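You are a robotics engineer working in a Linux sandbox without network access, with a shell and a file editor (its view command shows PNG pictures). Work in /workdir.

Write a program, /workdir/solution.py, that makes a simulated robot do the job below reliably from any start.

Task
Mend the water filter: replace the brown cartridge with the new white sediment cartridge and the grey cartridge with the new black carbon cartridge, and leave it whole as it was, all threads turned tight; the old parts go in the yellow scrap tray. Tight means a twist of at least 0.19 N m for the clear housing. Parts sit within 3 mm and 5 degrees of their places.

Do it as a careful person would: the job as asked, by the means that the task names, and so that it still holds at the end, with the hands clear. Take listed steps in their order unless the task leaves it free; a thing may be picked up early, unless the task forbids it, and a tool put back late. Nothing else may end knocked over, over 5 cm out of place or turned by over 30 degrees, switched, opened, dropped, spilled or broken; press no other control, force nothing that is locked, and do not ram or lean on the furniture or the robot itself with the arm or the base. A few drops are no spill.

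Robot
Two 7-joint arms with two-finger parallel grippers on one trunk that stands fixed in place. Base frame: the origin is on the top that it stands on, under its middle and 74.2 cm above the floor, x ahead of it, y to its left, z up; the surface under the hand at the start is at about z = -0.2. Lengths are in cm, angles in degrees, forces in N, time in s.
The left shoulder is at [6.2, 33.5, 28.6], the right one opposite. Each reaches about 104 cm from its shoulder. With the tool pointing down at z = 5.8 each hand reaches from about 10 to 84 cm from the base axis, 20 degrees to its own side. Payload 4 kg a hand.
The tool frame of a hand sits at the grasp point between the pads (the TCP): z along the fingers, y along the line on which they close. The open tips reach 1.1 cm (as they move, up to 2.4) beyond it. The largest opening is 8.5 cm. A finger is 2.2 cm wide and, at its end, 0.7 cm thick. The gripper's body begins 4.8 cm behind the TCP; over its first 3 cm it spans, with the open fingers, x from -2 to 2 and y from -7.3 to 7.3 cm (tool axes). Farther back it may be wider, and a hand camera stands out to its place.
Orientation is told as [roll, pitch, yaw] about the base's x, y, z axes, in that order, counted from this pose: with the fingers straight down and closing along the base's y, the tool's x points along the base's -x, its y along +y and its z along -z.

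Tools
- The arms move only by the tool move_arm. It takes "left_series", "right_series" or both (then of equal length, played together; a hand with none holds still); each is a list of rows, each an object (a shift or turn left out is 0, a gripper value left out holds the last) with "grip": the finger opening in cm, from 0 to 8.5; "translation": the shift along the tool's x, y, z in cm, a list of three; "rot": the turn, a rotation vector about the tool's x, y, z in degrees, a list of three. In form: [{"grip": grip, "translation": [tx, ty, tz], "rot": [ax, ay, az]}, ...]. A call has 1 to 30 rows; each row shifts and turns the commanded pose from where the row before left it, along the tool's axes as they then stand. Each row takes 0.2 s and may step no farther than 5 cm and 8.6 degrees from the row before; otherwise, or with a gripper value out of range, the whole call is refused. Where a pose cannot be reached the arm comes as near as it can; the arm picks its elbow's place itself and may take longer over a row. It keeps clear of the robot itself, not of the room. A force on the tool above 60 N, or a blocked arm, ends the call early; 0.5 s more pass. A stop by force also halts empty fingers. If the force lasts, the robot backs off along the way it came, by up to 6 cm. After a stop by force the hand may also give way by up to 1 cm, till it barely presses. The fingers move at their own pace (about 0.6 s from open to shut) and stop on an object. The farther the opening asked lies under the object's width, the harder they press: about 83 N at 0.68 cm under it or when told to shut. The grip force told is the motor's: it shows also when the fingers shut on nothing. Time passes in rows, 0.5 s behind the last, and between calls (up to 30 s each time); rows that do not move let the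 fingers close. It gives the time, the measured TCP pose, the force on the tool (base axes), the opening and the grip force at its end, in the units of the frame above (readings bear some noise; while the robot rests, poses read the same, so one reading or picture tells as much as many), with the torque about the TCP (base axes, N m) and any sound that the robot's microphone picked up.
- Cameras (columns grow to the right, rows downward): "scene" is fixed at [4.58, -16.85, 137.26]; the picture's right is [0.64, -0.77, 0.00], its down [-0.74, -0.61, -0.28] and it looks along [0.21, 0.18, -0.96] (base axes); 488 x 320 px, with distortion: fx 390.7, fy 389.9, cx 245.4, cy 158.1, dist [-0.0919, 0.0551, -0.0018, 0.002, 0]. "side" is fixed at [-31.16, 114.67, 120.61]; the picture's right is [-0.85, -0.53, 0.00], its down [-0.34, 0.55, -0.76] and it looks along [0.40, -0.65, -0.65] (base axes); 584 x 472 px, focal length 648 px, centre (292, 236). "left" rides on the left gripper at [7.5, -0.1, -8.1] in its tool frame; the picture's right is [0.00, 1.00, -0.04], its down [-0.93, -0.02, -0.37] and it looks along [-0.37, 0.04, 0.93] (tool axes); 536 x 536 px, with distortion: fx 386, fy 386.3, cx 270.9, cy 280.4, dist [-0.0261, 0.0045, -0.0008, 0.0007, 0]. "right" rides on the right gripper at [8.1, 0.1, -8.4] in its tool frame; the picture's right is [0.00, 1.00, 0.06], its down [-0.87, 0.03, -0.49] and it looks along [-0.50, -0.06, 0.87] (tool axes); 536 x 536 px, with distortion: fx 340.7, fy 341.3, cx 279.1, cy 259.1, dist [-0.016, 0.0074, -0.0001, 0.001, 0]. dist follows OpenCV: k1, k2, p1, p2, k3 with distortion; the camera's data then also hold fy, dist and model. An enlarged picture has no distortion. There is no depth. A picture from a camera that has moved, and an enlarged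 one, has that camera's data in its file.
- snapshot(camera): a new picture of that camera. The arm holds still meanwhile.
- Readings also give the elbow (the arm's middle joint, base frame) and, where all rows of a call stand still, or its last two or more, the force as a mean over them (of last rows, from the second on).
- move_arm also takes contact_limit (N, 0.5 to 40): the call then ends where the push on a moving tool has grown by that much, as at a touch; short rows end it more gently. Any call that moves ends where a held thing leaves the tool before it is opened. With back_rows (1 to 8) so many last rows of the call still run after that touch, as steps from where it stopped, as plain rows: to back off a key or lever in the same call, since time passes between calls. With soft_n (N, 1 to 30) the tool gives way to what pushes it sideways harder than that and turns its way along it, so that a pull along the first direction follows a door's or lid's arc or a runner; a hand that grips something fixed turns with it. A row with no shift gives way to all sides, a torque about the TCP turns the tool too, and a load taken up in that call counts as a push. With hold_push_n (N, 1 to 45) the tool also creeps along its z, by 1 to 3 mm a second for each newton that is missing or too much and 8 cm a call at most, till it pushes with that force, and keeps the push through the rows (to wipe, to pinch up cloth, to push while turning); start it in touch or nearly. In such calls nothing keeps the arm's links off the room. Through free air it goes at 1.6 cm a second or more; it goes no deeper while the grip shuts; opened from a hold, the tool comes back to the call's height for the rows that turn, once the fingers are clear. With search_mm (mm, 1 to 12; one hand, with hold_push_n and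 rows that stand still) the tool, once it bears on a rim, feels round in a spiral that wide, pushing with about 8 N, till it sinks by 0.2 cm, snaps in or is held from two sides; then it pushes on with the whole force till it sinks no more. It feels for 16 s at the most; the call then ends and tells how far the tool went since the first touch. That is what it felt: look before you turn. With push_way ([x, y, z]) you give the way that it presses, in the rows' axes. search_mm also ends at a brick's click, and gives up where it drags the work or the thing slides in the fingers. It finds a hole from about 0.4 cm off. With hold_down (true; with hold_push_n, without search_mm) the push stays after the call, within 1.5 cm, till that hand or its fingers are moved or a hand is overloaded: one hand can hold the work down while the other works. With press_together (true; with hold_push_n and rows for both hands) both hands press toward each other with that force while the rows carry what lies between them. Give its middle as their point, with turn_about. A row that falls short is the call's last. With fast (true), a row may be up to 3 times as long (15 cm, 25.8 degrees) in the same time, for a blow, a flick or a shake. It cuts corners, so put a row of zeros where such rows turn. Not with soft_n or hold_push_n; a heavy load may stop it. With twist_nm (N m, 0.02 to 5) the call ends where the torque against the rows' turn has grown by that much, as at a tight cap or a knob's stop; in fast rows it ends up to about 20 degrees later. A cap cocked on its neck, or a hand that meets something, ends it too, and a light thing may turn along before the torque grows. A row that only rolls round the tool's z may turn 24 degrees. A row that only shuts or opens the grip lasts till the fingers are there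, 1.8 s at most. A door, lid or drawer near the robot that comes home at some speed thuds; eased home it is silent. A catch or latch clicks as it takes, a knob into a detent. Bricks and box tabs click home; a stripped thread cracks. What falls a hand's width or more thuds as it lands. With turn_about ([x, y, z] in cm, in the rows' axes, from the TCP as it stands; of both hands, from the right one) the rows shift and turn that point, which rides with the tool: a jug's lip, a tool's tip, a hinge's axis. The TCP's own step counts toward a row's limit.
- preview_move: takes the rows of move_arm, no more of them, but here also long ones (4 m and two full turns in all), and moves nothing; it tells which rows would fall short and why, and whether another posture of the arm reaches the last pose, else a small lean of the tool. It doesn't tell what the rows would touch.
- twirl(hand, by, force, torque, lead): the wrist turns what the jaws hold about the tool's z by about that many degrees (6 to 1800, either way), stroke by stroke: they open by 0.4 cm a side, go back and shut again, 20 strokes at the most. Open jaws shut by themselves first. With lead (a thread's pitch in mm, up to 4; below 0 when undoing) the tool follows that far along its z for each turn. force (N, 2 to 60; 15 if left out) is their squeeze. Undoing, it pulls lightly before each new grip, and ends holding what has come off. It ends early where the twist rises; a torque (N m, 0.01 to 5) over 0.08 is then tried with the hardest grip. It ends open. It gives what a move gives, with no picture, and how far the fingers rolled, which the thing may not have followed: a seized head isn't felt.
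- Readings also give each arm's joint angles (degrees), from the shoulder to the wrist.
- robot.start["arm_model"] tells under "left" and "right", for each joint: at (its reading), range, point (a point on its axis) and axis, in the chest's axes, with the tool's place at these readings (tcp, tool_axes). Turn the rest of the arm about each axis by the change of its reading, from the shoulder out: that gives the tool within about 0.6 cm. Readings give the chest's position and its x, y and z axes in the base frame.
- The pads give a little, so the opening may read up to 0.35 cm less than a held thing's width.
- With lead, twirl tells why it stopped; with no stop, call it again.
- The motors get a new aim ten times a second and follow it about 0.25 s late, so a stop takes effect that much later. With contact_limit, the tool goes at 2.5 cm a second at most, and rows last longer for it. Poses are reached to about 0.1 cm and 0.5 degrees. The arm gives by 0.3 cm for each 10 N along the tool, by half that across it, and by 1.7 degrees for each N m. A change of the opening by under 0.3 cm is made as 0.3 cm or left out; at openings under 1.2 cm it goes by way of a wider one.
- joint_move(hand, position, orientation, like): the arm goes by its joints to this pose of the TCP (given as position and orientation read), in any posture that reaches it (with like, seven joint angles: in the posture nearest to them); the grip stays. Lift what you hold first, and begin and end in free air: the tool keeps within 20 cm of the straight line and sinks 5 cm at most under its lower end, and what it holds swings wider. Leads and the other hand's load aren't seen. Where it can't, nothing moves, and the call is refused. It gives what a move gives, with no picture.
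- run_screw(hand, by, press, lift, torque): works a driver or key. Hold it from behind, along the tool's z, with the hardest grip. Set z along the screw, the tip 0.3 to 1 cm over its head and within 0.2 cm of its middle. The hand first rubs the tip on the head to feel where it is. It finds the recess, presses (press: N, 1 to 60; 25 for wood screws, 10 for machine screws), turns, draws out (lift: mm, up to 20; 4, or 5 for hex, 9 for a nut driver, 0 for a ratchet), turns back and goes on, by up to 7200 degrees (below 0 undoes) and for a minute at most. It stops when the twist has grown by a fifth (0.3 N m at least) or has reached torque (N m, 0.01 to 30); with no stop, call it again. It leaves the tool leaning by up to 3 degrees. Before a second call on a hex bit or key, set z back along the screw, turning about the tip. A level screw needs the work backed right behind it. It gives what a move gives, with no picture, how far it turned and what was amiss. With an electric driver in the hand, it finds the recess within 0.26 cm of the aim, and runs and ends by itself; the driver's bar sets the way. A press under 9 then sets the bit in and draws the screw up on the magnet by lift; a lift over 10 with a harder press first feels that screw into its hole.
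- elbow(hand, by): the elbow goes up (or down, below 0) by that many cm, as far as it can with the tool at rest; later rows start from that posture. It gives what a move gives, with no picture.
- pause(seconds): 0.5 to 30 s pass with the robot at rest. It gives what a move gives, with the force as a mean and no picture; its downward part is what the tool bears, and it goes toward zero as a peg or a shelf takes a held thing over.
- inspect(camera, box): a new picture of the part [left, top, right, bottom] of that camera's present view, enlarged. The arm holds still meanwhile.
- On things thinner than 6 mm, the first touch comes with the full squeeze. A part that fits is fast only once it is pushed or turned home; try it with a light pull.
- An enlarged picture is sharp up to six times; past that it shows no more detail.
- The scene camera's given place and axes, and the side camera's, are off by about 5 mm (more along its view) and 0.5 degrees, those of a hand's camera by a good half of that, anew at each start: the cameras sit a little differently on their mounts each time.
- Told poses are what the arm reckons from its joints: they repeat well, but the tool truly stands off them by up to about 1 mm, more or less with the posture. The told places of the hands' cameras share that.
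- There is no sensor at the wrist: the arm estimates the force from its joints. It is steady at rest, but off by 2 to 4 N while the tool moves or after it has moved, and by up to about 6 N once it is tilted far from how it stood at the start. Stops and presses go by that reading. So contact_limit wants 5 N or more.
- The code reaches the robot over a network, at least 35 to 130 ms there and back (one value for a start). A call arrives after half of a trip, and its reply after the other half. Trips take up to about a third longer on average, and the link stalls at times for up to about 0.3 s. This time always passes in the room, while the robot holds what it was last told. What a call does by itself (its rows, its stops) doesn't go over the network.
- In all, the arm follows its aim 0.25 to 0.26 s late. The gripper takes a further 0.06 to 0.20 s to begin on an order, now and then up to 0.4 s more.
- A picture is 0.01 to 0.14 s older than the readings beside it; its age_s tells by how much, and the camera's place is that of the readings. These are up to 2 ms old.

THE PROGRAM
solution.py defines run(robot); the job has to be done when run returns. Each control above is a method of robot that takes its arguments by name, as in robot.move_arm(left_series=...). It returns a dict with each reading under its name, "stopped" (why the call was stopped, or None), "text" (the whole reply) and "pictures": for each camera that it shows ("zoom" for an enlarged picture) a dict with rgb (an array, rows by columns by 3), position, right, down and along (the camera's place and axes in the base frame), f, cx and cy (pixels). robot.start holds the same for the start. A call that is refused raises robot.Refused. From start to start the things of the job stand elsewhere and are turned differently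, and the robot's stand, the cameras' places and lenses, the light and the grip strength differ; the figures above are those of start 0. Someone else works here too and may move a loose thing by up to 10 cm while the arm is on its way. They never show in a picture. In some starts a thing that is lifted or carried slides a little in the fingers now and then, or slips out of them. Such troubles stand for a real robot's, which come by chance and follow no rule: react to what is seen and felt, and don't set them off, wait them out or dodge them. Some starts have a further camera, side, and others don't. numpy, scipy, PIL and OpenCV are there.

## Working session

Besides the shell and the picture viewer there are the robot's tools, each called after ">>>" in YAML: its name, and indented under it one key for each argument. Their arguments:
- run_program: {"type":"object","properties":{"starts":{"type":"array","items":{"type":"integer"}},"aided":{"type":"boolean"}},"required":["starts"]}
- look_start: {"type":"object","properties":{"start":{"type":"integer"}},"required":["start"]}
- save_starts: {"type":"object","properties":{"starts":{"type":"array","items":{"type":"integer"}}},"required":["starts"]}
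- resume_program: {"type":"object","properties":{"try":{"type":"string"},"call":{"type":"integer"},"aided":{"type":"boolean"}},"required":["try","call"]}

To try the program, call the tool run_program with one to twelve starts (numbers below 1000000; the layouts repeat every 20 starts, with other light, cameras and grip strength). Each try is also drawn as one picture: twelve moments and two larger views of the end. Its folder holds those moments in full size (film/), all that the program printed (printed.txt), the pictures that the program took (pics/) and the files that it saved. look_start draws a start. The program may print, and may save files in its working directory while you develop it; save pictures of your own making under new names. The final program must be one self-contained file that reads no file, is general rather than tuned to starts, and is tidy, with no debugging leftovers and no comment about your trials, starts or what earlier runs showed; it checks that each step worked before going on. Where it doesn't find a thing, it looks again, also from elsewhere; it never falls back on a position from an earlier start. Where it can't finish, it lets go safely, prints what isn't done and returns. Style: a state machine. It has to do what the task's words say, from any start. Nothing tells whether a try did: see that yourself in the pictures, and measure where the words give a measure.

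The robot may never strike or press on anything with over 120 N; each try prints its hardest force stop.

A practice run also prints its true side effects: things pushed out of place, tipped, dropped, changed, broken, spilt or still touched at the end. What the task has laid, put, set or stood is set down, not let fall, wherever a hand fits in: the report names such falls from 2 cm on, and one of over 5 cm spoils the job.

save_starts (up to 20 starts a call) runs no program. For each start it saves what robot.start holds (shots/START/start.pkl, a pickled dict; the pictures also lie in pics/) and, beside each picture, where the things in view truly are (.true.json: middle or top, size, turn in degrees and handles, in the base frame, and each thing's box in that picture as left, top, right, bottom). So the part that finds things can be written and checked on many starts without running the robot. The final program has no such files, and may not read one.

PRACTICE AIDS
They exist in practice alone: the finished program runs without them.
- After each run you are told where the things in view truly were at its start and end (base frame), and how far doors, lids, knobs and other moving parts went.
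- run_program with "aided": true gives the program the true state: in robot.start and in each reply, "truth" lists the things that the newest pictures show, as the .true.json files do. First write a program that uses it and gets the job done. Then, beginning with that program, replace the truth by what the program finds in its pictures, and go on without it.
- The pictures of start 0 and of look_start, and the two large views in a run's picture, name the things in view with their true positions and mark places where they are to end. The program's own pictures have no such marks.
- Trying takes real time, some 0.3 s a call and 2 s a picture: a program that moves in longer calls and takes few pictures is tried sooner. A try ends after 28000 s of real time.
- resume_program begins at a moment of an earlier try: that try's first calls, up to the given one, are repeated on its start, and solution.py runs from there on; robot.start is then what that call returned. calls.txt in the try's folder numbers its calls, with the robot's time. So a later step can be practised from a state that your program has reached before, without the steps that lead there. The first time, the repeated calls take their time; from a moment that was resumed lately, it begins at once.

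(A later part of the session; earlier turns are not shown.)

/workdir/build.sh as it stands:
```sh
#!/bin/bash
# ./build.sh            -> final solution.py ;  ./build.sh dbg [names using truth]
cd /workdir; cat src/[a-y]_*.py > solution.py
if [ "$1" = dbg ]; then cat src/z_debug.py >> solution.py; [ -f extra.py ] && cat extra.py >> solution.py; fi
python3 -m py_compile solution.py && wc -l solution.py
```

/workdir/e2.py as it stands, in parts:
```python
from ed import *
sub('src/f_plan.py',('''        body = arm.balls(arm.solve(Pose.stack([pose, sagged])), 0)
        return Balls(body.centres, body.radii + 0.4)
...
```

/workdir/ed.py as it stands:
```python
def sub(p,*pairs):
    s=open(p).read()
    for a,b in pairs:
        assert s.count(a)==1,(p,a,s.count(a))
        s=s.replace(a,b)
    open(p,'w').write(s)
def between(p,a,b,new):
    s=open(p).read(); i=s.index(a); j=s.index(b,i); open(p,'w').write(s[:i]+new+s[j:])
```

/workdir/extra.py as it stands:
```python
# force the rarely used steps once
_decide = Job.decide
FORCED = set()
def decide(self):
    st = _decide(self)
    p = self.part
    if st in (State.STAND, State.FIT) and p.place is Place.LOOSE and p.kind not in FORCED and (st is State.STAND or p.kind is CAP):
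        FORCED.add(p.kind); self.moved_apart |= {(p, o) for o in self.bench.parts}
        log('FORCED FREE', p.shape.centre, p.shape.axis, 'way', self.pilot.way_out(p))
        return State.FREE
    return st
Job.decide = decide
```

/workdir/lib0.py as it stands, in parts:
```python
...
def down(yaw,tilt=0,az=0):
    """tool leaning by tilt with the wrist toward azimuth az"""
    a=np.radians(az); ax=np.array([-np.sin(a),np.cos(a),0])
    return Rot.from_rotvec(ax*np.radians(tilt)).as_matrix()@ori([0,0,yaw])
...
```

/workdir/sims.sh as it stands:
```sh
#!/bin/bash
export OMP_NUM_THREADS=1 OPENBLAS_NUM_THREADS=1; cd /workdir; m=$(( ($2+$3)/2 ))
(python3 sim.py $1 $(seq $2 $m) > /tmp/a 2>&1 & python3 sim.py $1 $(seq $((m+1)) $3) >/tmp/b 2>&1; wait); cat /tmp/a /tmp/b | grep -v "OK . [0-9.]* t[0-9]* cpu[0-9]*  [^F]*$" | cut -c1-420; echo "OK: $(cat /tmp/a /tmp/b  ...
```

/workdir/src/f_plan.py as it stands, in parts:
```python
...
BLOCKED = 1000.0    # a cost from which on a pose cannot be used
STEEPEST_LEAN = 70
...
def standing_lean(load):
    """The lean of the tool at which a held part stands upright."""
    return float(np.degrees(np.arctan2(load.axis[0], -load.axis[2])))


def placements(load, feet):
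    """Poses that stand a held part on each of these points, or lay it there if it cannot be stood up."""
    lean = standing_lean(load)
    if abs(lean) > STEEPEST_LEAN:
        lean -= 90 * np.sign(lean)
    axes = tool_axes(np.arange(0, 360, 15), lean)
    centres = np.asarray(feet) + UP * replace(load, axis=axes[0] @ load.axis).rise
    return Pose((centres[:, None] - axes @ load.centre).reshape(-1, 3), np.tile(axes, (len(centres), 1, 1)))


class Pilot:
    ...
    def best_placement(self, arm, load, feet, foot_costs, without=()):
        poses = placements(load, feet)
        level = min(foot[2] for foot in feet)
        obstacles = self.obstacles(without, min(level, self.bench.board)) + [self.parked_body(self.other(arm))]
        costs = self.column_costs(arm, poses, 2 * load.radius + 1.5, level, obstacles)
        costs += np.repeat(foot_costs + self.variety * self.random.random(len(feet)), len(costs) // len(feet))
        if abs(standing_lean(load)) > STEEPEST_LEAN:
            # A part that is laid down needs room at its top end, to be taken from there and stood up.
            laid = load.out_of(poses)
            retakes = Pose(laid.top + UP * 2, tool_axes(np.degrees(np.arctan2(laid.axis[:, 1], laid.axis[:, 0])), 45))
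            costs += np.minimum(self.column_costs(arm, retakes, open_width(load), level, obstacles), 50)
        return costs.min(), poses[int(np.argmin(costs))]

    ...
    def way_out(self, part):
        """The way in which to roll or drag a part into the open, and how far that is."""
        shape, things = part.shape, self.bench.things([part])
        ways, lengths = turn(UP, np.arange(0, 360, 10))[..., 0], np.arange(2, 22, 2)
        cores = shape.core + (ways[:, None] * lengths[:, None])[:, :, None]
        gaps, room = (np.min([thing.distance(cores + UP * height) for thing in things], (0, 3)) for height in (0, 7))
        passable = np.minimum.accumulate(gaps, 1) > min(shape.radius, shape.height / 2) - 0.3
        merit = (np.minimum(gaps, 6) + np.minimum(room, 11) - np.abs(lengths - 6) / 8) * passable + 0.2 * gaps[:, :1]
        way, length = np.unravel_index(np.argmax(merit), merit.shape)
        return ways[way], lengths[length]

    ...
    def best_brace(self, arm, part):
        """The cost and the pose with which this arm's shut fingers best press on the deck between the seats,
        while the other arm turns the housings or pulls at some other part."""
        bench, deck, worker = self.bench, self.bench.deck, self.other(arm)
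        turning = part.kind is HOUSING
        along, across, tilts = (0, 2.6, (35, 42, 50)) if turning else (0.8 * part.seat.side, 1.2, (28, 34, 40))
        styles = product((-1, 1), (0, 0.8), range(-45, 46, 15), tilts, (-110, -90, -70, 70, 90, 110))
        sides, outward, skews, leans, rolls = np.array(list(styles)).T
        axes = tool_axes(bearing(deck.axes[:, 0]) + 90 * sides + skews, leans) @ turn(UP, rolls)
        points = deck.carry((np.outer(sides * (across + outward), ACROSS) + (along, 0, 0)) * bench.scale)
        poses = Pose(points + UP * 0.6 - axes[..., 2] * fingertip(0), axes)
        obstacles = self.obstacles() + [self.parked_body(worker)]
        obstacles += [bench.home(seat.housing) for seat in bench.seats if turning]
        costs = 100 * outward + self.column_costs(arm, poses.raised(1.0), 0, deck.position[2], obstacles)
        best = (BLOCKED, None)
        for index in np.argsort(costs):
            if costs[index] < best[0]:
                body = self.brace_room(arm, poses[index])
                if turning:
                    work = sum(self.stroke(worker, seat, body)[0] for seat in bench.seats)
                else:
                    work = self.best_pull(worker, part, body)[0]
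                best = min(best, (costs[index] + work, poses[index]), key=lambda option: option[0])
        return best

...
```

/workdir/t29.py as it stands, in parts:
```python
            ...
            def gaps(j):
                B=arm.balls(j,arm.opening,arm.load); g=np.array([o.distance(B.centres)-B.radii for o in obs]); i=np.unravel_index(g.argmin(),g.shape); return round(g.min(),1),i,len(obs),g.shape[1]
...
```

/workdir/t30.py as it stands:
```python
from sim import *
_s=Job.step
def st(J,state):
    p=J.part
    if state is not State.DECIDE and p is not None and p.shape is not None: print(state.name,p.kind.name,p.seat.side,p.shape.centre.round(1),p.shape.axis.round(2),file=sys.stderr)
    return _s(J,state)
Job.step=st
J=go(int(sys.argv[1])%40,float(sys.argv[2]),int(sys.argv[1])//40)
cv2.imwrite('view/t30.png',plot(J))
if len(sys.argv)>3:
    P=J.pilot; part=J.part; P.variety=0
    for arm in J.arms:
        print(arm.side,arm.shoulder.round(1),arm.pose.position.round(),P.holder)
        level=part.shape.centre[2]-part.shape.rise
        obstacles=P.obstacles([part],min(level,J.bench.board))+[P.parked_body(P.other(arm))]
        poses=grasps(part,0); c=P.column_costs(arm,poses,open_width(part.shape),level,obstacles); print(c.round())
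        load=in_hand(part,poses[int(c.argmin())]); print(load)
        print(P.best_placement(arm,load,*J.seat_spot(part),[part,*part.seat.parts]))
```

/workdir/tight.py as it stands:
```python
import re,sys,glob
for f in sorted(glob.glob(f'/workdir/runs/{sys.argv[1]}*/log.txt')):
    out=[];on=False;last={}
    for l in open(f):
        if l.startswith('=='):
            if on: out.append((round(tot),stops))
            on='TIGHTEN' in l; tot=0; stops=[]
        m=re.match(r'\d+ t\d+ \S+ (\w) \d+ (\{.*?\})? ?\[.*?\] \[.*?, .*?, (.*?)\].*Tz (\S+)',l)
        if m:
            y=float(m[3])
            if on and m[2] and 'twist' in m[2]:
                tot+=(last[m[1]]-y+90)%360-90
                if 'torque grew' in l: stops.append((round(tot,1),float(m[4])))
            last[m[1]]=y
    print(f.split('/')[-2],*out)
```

```bash
cd /workdir && python3 - <<'EOF'
from ed import *
sub('src/f_plan.py',('''    """Poses that stand a held part on each of these points, or lay it there if it cannot be stood up."""
    lean = standing_lean(load)
    if abs(lean) > STEEPEST_LEAN:
''','''    """Poses that stand a held part on each of these points; failing that they lay it, or leave it upside down."""
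    lean = standing_lean(load)
    while abs(lean) > STEEPEST_LEAN:
'''),("""        if abs(standing_lean(load)) > STEEPEST_LEAN:
            # A part""","""        if abs(standing_lean(load)) > STEEPEST_LEAN + 90:
            costs += BLOCKED / 2
        elif abs(standing_lean(load)) > STEEPEST_LEAN:
            # A part"""),("np.arange(2, 22, 2)\n","np.arange(2, 22, 2)\n"),
("""        merit = (np.minimum(gaps, 6) + np.minimum(room, 11) - np.abs(lengths - 6) / 8) * passable + 0.2 * gaps[:, :1]
""","""        merit = (np.minimum(gaps, 6) + np.minimum(room, 11) - np.abs(lengths - 8) / 8) * passable + 0.2 * gaps[:, :1]
"""))
EOF
export OMP_NUM_THREADS=1; python3 t30.py 71 0.03 2>&1 | grep "STAND\|OK\|FAIL" | cut -c1-200 | uniq | tail -n 9
```

```text
STAND blue end cap 1 [46.  -8.9  0.9] [-0. -0. -1.]
STAND blue end cap 1 [ 45.7 -10.8   0.9] [-0. -0. -1.]
STAND blue end cap 1 [ 44.6 -16.7   0.9] [-0. -0. -1.]
STAND blue end cap 1 [ 44.6 -22.7   0.9] [-0. -0. -1.]
STAND blue end cap 1 [ 42.5 -22.4   0.9] [-0. -0. -1.]
STAND blue end cap 1 [ 40.4 -22.    0.9] [-0. -0. -1.]
STAND blue end cap 1 [ 38.2 -21.6   0.9] [-0. -0. -1.]
31 FAIL r 144.0 t1355 cpu24 {'FREE: no hand can get at the blue end cap': 2} ['Sblu9', 'Fblu9'] [('blue end cap', ([46., -9., 1.]), ([-0., -0., -1.]))]
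```

```bash
cd /workdir && ./build.sh dbg && sed -i 's/product((-1, 1), (0, 0.8), range/product((-1, 1), (0.8,) if turning else (0,), range/' solution.py && grep -c "(0.8,)" solution.py
```

```text
2296 solution.py
1
```

>>> run_program:
  starts: [206,207,209,213,205,214,218,210]
  aided: true

```text
start 206: the program ran to its end; ended at 1524 s after 643 calls; force stops 0; side effects: none; picture: runs/029_start206/film.png
truly, at the start (base frame, cm): white sediment cartridge middle [34.2, 21.2, 5.5], turned 145.0 degrees; black carbon cartridge middle [56.4, 37.2, 1.7], turned 131.0 degrees; blue end cap middle [38.6, 6.9, 14.8], turned -90.0 degrees; clear housing middle [38.6, 6.9, 10.8], turned -90.0 degrees; blue end cap middle [38.6, -3.7, 14.8], turned -90.0 degrees; clear housing middle [38.6, -3.7, 10.8], turned -90.0 degrees; brown cartridge middle [38.6, 6.9, 9.3], turned -90.0 degrees; grey cartridge middle [38.6, -3.7, 9.3], turned -90.0 degrees; scrap top [31.2, -20.7, 1.3], turned 67.0 degrees; yellow scrap tray middle [31.2, -20.7, 2.1], turned 67.0 degrees; water filter base middle [38.6, 0.5, 8.0], turned -90.0 degrees; grey board middle [34.5, 2.1, 0.4], turned -96.0 degrees; water filter leaflet middle [60.8, 3.4, 13.2], turned -97.0 degrees
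truly, at the end (base frame, cm): white sediment cartridge middle [38.7, 6.7, 9.3], turned 125.0 degrees; black carbon cartridge middle [38.7, -3.9, 9.3], turned 82.0 degrees; blue end cap middle [38.7, 6.8, 14.8], turned 127.0 degrees; clear housing middle [38.7, 6.8, 10.8], turned -98.0 degrees; blue end cap middle [38.6, -3.7, 14.8], turned -132.0 degrees; clear housing middle [38.6, -3.7, 10.8], turned 132.0 degrees; brown cartridge middle [27.2, -22.3, 5.8], turned -85.0 degrees; grey cartridge middle [35.0, -19.4, 5.8], turned 162.0 degrees; scrap top [31.2, -20.8, 1.3], turned 67.0 degrees
The filter has its new cartridges and is closed tight; the old ones are in the tray.
real 2179 calls 643

start 207: the program ran to its end; ended at 1644 s after 660 calls; force stops 0; side effects: none; picture: runs/029_start207/film.png
truly, at the start (base frame, cm): white sediment cartridge middle [36.8, 25.1, 4.8], turned -82.0 degrees; black carbon cartridge middle [58.6, 20.3, 1.1], turned 80.0 degrees; blue end cap middle [37.4, -0.8, 14.1], turned -80.0 degrees; clear housing middle [37.4, -0.8, 10.1], turned -10.0 degrees; blue end cap middle [39.2, -11.1, 14.1], turned -80.0 degrees; clear housing middle [39.2, -11.1, 10.2], turned 52.0 degrees; brown cartridge middle [37.4, -0.8, 8.6], turned -80.0 degrees; grey cartridge middle [39.2, -11.1, 8.6], turned -80.0 degrees; scrap top [32.2, -29.3, 0.7], turned 77.0 degrees; water filter base middle [38.5, -7.0, 7.4], turned -80.0 degrees; water filter leaflet middle [60.7, -7.4, 12.6], turned -99.0 degrees; yellow scrap tray middle [32.2, -29.3, 1.5], turned 77.0 degrees; grey board middle [35.0, -3.7, -0.2], turned -97.0 degrees
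truly, at the end (base frame, cm): white sediment cartridge middle [37.4, -0.7, 8.6], turned -117.0 degrees; black carbon cartridge middle [39.4, -11.0, 8.6], turned 156.0 degrees; blue end cap middle [37.5, -0.7, 14.1], turned -94.0 degrees; clear housing middle [37.5, -0.7, 10.1], turned 43.0 degrees; blue end cap middle [39.3, -10.9, 14.1], turned -110.0 degrees; clear housing middle [39.3, -10.9, 10.1], turned -97.0 degrees; brown cartridge middle [29.5, -25.3, 5.2], turned -124.0 degrees; grey cartridge middle [34.7, -33.0, 5.2], turned -71.0 degrees; scrap top [32.3, -29.3, 0.7], turned 77.0 degrees; yellow scrap tray middle [32.3, -29.3, 1.5], turned 77.0 degrees
STAND: the black carbon cartridge slipped out of the fingers
FIND: the arm was stopped on its way
The filter has its new cartridges and is closed tight; the old ones are in the tray.
real 3035 calls 660

start 209: the program ran to its end; ended at 1678 s after 673 calls; force stops 0; side effects: none; picture: runs/029_start209/film.png
truly, at the start (base frame, cm): white sediment cartridge middle [36.8, 39.4, 1.6], turned 0.0 degrees; black carbon cartridge middle [45.1, 26.5, 5.4], turned -129.0 degrees; blue end cap middle [37.6, 7.3, 15.0], turned -85.0 degrees; clear housing middle [37.6, 7.3, 10.9], turned -36.0 degrees; blue end cap middle [38.5, -3.4, 15.0], turned -85.0 degrees; clear housing middle [38.5, -3.4, 10.9], turned -2.0 degrees; brown cartridge middle [37.6, 7.3, 9.3], turned -85.0 degrees; grey cartridge middle [38.5, -3.4, 9.3], turned -85.0 degrees; scrap top [32.0, -24.7, 1.2], turned 90.0 degrees; water filter leaflet middle [57.5, -3.4, 13.1], turned -91.0 degrees; water filter base middle [38.2, 0.8, 8.1], turned -85.0 degrees; grey board middle [32.2, 0.5, 0.3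], turned -90.0 degrees; yellow scrap tray middle [32.0, -24.7, 2.1], turned 90.0 degrees
truly, at the end (base frame, cm): white sediment cartridge middle [38.0, 7.2, 9.3], turned 123.0 degrees; black carbon cartridge middle [38.7, -3.6, 9.3], turned -162.0 degrees; blue end cap middle [37.9, 7.2, 15.0], turned -102.0 degrees; clear housing middle [37.9, 7.2, 10.9], turned -65.0 degrees; blue end cap middle [38.8, -3.5, 15.0], turned -160.0 degrees; clear housing middle [38.8, -3.5, 10.9], turned -33.0 degrees; brown cartridge middle [29.3, -22.4, 5.8], turned -109.0 degrees; grey cartridge middle [34.7, -27.2, 5.8], turned -78.0 degrees; scrap top [32.1, -24.8, 1.2], turned 90.0 degrees
The filter has its new cartridges and is closed tight; the old ones are in the tray.
real 2490 calls 673

start 213: the program ran to its end; ended at 1478 s after 610 calls; force stops 0; side effects: none; picture: runs/029_start213/film.png
truly, at the start (base frame, cm): white sediment cartridge middle [38.6, 28.0, 5.1], turned 83.0 degrees; black carbon cartridge middle [31.2, 20.8, 5.1], turned -127.0 degrees; blue end cap middle [34.2, 5.6, 14.1], turned -90.0 degrees; clear housing middle [34.2, 5.6, 10.2], turned -90.0 degrees; blue end cap middle [34.3, -4.5, 14.1], turned -90.0 degrees; clear housing middle [34.3, -4.5, 10.2], turned -90.0 degrees; brown cartridge middle [34.2, 5.6, 8.8], turned -90.0 degrees; grey cartridge middle [34.3, -4.5, 8.8], turned -90.0 degrees; scrap top [27.8, -23.8, 1.1], turned 97.0 degrees; water filter leaflet middle [53.0, -2.8, 13.0], turned -90.0 degrees; yellow scrap tray middle [27.8, -23.8, 1.9], turned 97.0 degrees; water filter base middle [34.3, -0.5, 7.6], turned -90.0 degrees; grey board middle [27.9, -0.4, 0.2], turned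 -92.0 degrees
truly, at the end (base frame, cm): white sediment cartridge middle [34.6, 5.4, 8.8], turned 49.0 degrees; black carbon cartridge middle [34.8, -4.9, 8.8], turned -164.0 degrees; blue end cap middle [34.7, 5.3, 14.1], turned -27.0 degrees; clear housing middle [34.7, 5.3, 10.2], turned 40.0 degrees; blue end cap middle [34.8, -4.9, 14.1], turned -159.0 degrees; clear housing middle [34.8, -4.9, 10.2], turned 81.0 degrees; brown cartridge middle [31.7, -21.0, 5.5], turned -115.0 degrees; grey cartridge middle [24.7, -27.2, 5.5], turned -130.0 degrees; scrap top [28.2, -24.1, 1.1], turned 97.0 degrees
truly, parts that move: red gift box left lid wing turns from 90 (shut) to 0 (open) degrees: 0 at the start, 0 to 0 on the way, 0 at the end
The filter has its new cartridges and is closed tight; the old ones are in the tray.
real 2333 calls 610

start 205: the program ran to its end; ended at 1514 s after 613 calls; force stops 0; side effects: none; picture: runs/029_start205/film.png
truly, at the start (base frame, cm): white sediment cartridge middle [30.1, 18.8, 5.3], turned -41.0 degrees; black carbon cartridge middle [29.9, 31.0, 5.3], turned 83.0 degrees; blue end cap middle [33.5, 3.5, 15.2], turned -92.0 degrees; clear housing middle [33.5, 3.5, 11.1], turned 80.0 degrees; blue end cap middle [33.1, -7.7, 15.2], turned -92.0 degrees; clear housing middle [33.1, -7.7, 10.9], turned -92.0 degrees; brown cartridge middle [33.5, 3.5, 9.3], turned -92.0 degrees; grey cartridge middle [33.1, -7.7, 9.3], turned -92.0 degrees; scrap top [25.4, -28.9, 0.8], turned 93.0 degrees; water filter leaflet middle [52.8, -2.7, 12.7], turned -92.0 degrees; water filter base middle [33.3, -3.2, 8.0], turned -92.0 degrees; yellow scrap tray middle [25.4, -28.9, 1.6], turned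 93.0 degrees; grey board middle [27.8, -2.0, 0.0], turned -92.0 degrees
truly, at the end (base frame, cm): white sediment cartridge middle [33.8, 3.7, 9.3], turned -49.0 degrees; black carbon cartridge middle [33.5, -7.5, 9.3], turned 24.0 degrees; blue end cap middle [33.8, 3.7, 15.2], turned -103.0 degrees; clear housing middle [33.8, 3.7, 10.9], turned -110.0 degrees; blue end cap middle [33.5, -7.4, 15.2], turned -14.0 degrees; clear housing middle [33.5, -7.4, 10.9], turned 76.0 degrees; brown cartridge middle [21.7, -26.2, 5.7], turned -117.0 degrees; grey cartridge middle [29.3, -31.4, 5.7], turned 160.0 degrees; scrap top [25.6, -28.7, 0.8], turned 93.0 degrees; yellow scrap tray middle [25.6, -28.7, 1.6], turned 93.0 degrees
The filter has its new cartridges and is closed tight; the old ones are in the tray.
real 2288 calls 613

start 214: the program ran to its end; ended at 1558 s after 627 calls; force stops 0; side effects: none; picture: runs/029_start214/film.png
truly, at the start (base frame, cm): white sediment cartridge middle [48.3, 23.8, 4.8], turned 145.0 degrees; black carbon cartridge middle [19.7, 27.6, 5.8], turned 139.0 degrees; blue end cap middle [34.7, 5.5, 16.2], turned -104.0 degrees; clear housing middle [34.7, 5.5, 11.8], turned 13.0 degrees; blue end cap middle [31.9, -5.8, 16.2], turned -104.0 degrees; clear housing middle [31.9, -5.8, 11.7], turned -104.0 degrees; brown cartridge middle [34.7, 5.5, 10.1], turned -104.0 degrees; grey cartridge middle [31.9, -5.8, 10.1], turned -104.0 degrees; scrap top [30.7, -27.0, 1.2], turned 97.0 degrees; water filter leaflet middle [54.0, -4.9, 13.1], turned -88.0 degrees; water filter base middle [33.0, -1.4, 8.7], turned -104.0 degrees; coffee press disc middle [43.6, -13.3, 90.5], turned -86.0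 degrees
truly, at the end (base frame, cm): white sediment cartridge middle [35.1, 5.5, 10.1], turned 28.0 degrees; black carbon cartridge middle [32.2, -5.9, 10.1], turned -155.0 degrees; blue end cap middle [35.0, 5.4, 16.2], turned -173.0 degrees; clear housing middle [35.0, 5.4, 11.7], turned 87.0 degrees; blue end cap middle [32.2, -5.9, 16.2], turned -98.0 degrees; clear housing middle [32.2, -5.9, 11.7], turned -88.0 degrees; brown cartridge middle [27.3, -24.4, 6.2], turned -132.0 degrees; grey cartridge middle [34.1, -29.5, 6.2], turned 160.0 degrees; scrap top [30.8, -27.0, 1.2], turned 97.0 degrees
The filter has its new cartridges and is closed tight; the old ones are in the tray.
real 2415 calls 627

start 218: the program ran to its end; ended at 1540 s after 621 calls; force stops 0; side effects: none; picture: runs/029_start218/film.png
truly, at the start (base frame, cm): white sediment cartridge middle [42.4, 29.3, 5.7], turned -113.0 degrees; black carbon cartridge middle [34.0, 42.8, 4.7], turned 18.0 degrees; blue end cap middle [37.9, 7.2, 16.0], turned -98.0 degrees; clear housing middle [37.9, 7.2, 11.6], turned -98.0 degrees; blue end cap middle [36.3, -4.2, 16.0], turned -98.0 degrees; clear housing middle [36.3, -4.2, 11.8], turned 151.0 degrees; brown cartridge middle [37.9, 7.2, 9.9], turned -98.0 degrees; grey cartridge middle [36.3, -4.2, 9.9], turned -98.0 degrees; scrap top [29.6, -23.7, 1.1], turned 88.0 degrees; water filter base middle [36.9, 0.3, 8.6], turned -98.0 degrees; grey board middle [30.5, 2.1, 0.2], turned -92.0 degrees; water filter leaflet middle [56.5, -0.3, 13.0], turned -93.0 degrees; yellow scrap tray middle [29.6, -23.7, 1.9], turned 88.0 degrees
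truly, at the end (base frame, cm): white sediment cartridge middle [38.1, 7.6, 9.9], turned -156.0 degrees; black carbon cartridge middle [36.6, -4.0, 9.9], turned -49.0 degrees; blue end cap middle [38.0, 7.5, 16.0], turned -166.0 degrees; clear housing middle [38.0, 7.5, 11.6], turned -122.0 degrees; blue end cap middle [36.5, -4.0, 16.0], turned -145.0 degrees; clear housing middle [36.5, -4.0, 11.6], turned 119.0 degrees; brown cartridge middle [26.0, -20.5, 6.1], turned -138.0 degrees; grey cartridge middle [33.1, -26.5, 6.1], turned 166.0 degrees; scrap top [29.6, -23.6, 1.1], turned 88.0 degrees
FIT: the blue end cap is not where it was
The filter has its new cartridges and is closed tight; the old ones are in the tray.
real 2322 calls 621

start 210: the program ran to its end; ended at 1689 s after 693 calls; force stops 0; side effects: none; picture: runs/029_start210/film.png
truly, at the start (base frame, cm): white sediment cartridge middle [19.8, -2.6, 4.8], turned -138.0 degrees; black carbon cartridge middle [23.1, 11.6, 4.8], turned 44.0 degrees; blue end cap middle [42.9, 4.1, 14.1], turned 3.0 degrees; clear housing middle [42.9, 4.1, 10.0], turned 3.0 degrees; blue end cap middle [53.3, 4.8, 14.1], turned 3.0 degrees; clear housing middle [53.3, 4.8, 10.0], turned 3.0 degrees; brown cartridge middle [42.9, 4.1, 8.6], turned 3.0 degrees; grey cartridge middle [53.3, 4.8, 8.6], turned 3.0 degrees; scrap top [75.5, -3.7, 0.7], turned -22.0 degrees; water filter leaflet middle [51.5, 24.5, 12.5], turned -8.0 degrees; water filter base middle [49.2, 4.5, 7.3], turned 3.0 degrees; grey board middle [49.9, -1.9, -0.2], turned -7.0 degrees
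truly, at the end (base frame, cm): white sediment cartridge middle [42.8, 4.2, 8.6], turned -169.0 degrees; black carbon cartridge middle [53.4, 4.9, 8.6], turned 9.0 degrees; blue end cap middle [42.8, 4.2, 14.1], turned -81.0 degrees; clear housing middle [42.8, 4.2, 10.0], turned 63.0 degrees; blue end cap middle [53.2, 4.9, 14.1], turned 177.0 degrees; clear housing middle [53.2, 4.9, 10.0], turned 28.0 degrees; brown cartridge middle [73.6, 0.6, 5.2], turned 34.0 degrees; grey cartridge middle [77.4, -7.9, 5.2], turned 24.0 degrees; scrap top [75.5, -3.7, 0.7], turned -22.0 degrees; water filter leaflet middle [51.5, 24.5, 12.5], turned -8.0 degrees; water filter base middle [49.1, 4.6, 7.3], turned 4.0 degrees
UNCAP: the blue end cap slipped out of the fingers
STAND: the blue end cap slipped out of the fingers
The filter has its new cartridges and is closed tight; the old ones are in the tray.
real 2563 calls 693
```

```bash
cd /workdir && for r in runs/029_*; do echo $r; awk '/FORCED FREE/{print; f=1} f&&/SEE search/{print; f=0}' $r/log.txt | sed 's/array//g' | cut -c1-170; done; grep -B9 -A4 "arm was stopped" runs/029_start207/log.txt | cut -c1-520; grep -c leant runs/029_*/log.txt; python3 tight.py 029 | cut -c1-200
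```

```text
runs/029_start205
FORCED FREE [47.39 28.91  0.47] [-0. -0.  1.] way (([0.77, 0.64, 0.  ]), np.int64(8))
  SEE search blue end cap 0.52 (([53.47, 33.97,  0.55]), ([0., 0., 1.])) TRUE (([53.5, 34. ,  0.5]), 0) cpu 4
runs/029_start206
FORCED FREE [56.46 37.06  1.62] [0.75 0.66 0.  ] way (([0., 1., 0.]), np.int64(8))
  SEE search black carbon cartridge 0.44 (([56.58, 39.88,  1.66]), ([0.76, 0.65, 0.  ])) TRUE (([56.5, 40. ,  1.7]), 90) cpu 4
FORCED FREE [45.52 18.48  1.88] [-0.   -0.01  1.  ] way (([-0.34,  0.94,  0.  ]), np.int64(8))
  SEE search blue end cap 0.57 (([43.42, 24.92,  1.8 ]), ([0., 0., 1.])) TRUE (([43.4, 25.1,  1.9]), 0) cpu 4
runs/029_start207
FORCED FREE [58.53 20.32  1.1 ] [-0.98  0.18  0.  ] way (([0.17, 0.98, 0.  ]), np.int64(8))
  SEE search black carbon cartridge 0.57 (([59.09, 23.18,  1.14]), ([-0.99,  0.17,  0.  ])) TRUE (([59.1, 23.1,  1.1]), 90) cpu 4
FORCED FREE [ 47.24 -52.01   0.51] [0. 0. 1.] way (([ 0.77, -0.64,  0.  ]), np.int64(8))
  SEE search blue end cap 0.56 (([ 52.53, -55.77,   0.38]), ([0., 0., 1.])) TRUE (([ 52.6, -55.8,   0.3]), 0) cpu 4
runs/029_start209
FORCED FREE [36.77 39.47  1.55] [0.01 1.   0.  ] way (([-0.64,  0.77,  0.  ]), np.int64(8))
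  SEE search white sediment cartridge 0.58 (([36.38, 40.21,  1.6 ]), ([0., 1., 0.])) TRUE (([36.4, 40.1,  1.6]), 90) cpu 4
FORCED FREE [52.16 33.94  1.  ] [0. 0. 1.] way (([ 0.87, -0.5 ,  0.  ]), np.int64(8))
  SEE search blue end cap 0.51 (([58.18, 30.37,  0.72]), ([0., 0., 1.])) TRUE (([58.1, 30.4,  0.8]), 0) cpu 4
runs/029_start210
FORCED FREE [ 17.9  -15.74   1.15] [0.84 0.1  0.54] way (([ 0.94, -0.34,  0.  ]), np.int64(8))
  SEE search blue end cap 0.42 (([ 19.29, -16.63,   0.82]), ([-1.  , -0.02,  0.  ])) TRUE (([ 19.2, -16.6,   0.8]), 85) cpu 4
runs/029_start213
FORCED FREE [46.22 36.5   0.6 ] [-0. -0.  1.] way (([-0.64,  0.77,  0.  ]), np.int64(8))
  SEE search blue end cap 0.58 (([41.07, 42.47,  0.55]), ([0., 0., 1.])) TRUE (([41. , 42.5,  0.6]), 0) cpu 4
runs/029_start214
FORCED FREE [40.35 34.82  0.88] [ 0. -0.  1.] way (([0.34, 0.94, 0.  ]), np.int64(8))
  SEE search blue end cap 0.53 (([42.98, 42.22,  0.83]), ([0., 0., 1.])) TRUE (([43. , 42.2,  0.9]), 0) cpu 4
runs/029_start218
FORCED FREE [51.13 37.5   1.06] [0. 0. 1.] way (([0., 1., 0.]), np.int64(8))
  SEE search blue end cap 0.52 (([51.03, 45.42,  0.86]), ([0., 0., 1.])) TRUE (([51.1, 45.4,  0.8]), 0) cpu 4
92 t265 move_ r 1  [56.88, 23.48, 6.58] [-0.3, 45.2, 169.6] F [-0.1, -0.7, 0.4] Tz -0.02 w 5.52 g 0 j3 5 j7 -100  
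93 t268 move_ r 9 {'contact_l': 6.0} [56.92, 23.52, 2.39] [0.2, 44.9, 170.3] F [1.6, -0.4, -1.0] Tz 0.1 w 5.52 g 0 j3 6 j7 -102  
94 t269 move_ r 1  [56.92, 23.54, 2.44] [0.1, 44.9, 170.4] F [1.6, -0.2, -0.3] Tz 0.1 w 3.59 g 55 j3 6 j7 -102  
95 t272 move_ r 11  [56.85, 23.56, 22.62] [0.1, 44.9, 170.3] F [2.0, -0.9, -1.2] Tz -0.05 w 2.52 g 0 j3 2 j7 -85 stopped in row 11 (right hand): the held thing left the tool; the commanded pose is now the measured one ['heard: thud']
96 t273 pause r 0  [56.85, 23.56, 22.6] [0.1, 44.9, 170.3] F [1.9, -0.8, -0.9] Tz -0.06 w 2.52 g 0 j3 2 j7 -85  
SETBACK the black carbon cartridge slipped out of the fingers
== RECOVER ('black carbon cartridge', 1) fitter right real 263 cpu 41
== FIND ('black carbon cartridge', 1) fitter right real 263 cpu 41
97 t274 joint r 0  [56.84, 23.56, 22.58] [0.1, 44.9, 170.3] F [1.1, -0.2, -1.6] Tz -0.06 w 2.52 g 0 j3 2 j7 -85 stopped (right hand): the held thing left the tool; the commanded pose is now the measured one 
SETBACK the arm was stopped on its way
== RECOVER ('black carbon cartridge', 1) fitter right real 263 cpu 41
== FIND ('black carbon cartridge', 1) fitter right real 263 cpu 41
98 t278 joint r 0  [18.55, -8.39, 39.22] [-3.7, 4.1, -159.1] F [-0.1, 0.1, 1.6] Tz 0.11 w 2.52 g 0 j3 -1 j7 -41  
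99 t282 joint r 0  [31.8, -31.25, 38.07] [-0.9, 2.6, 163.2] F [0.4, -0.7, 1.1] Tz 0.15 w 2.52 g 0 j3 0 j7 -21  
runs/029_start205/log.txt:0
runs/029_start206/log.txt:0
runs/029_start207/log.txt:0
runs/029_start209/log.txt:0
runs/029_start210/log.txt:0
runs/029_start213/log.txt:0
runs/029_start214/log.txt:0
runs/029_start218/log.txt:0
029_start205 (708, [(706.5, 0.01), (707.6, 0.19)]) (705, [(704.1, 0.14), (704.7, 0.34)])
029_start206 (608, [(608.4, 0.14), (608.4, 0.17)]) (607, [(606.4, 0.1), (606.9, 0.17)])
029_start207 (806, [(806.3, 0.16), (806.5, 0.09)]) (812, [(811.8, 0.02), (812.3, 0.16)])
029_start209 (861, [(861.2, 0.15), (861.2, 0.15), (861.3, 0.12)]) (876, [(875.8, 0.15), (875.8, 0.09)])
029_start210 (807, [(806.9, -0.12), (807.2, -0.07)]) (806, [(806.3, -0.02), (806.3, -0.04)])
029_start213 (653, [(652.8, 0.31), (653.0, 0.28)]) (658, [(657.7, 0.23), (657.6, 0.21)])
029_start214 (839, [(839.0, 0.13), (839.3, 0.24)]) (858, [(858.5, 0.39), (858.4, 0.33)])
029_start218 (810, [(809.7, 0.1), (809.7, 0.08)]) (808, [(808.3, 0.16), (808.3, 0.13)])
```

```bash
cd /workdir && mv extra.py extra_forced.py && ./build.sh && awk 'length>120' solution.py | wc -l && grep -ci "truth\|debug\|pickle" solution.py; ./sims.sh 0 0 19; cp solution.py solution_final_030.py; cp -r src src_030
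```

```text
2159 solution.py
0
0
OK: 20
```

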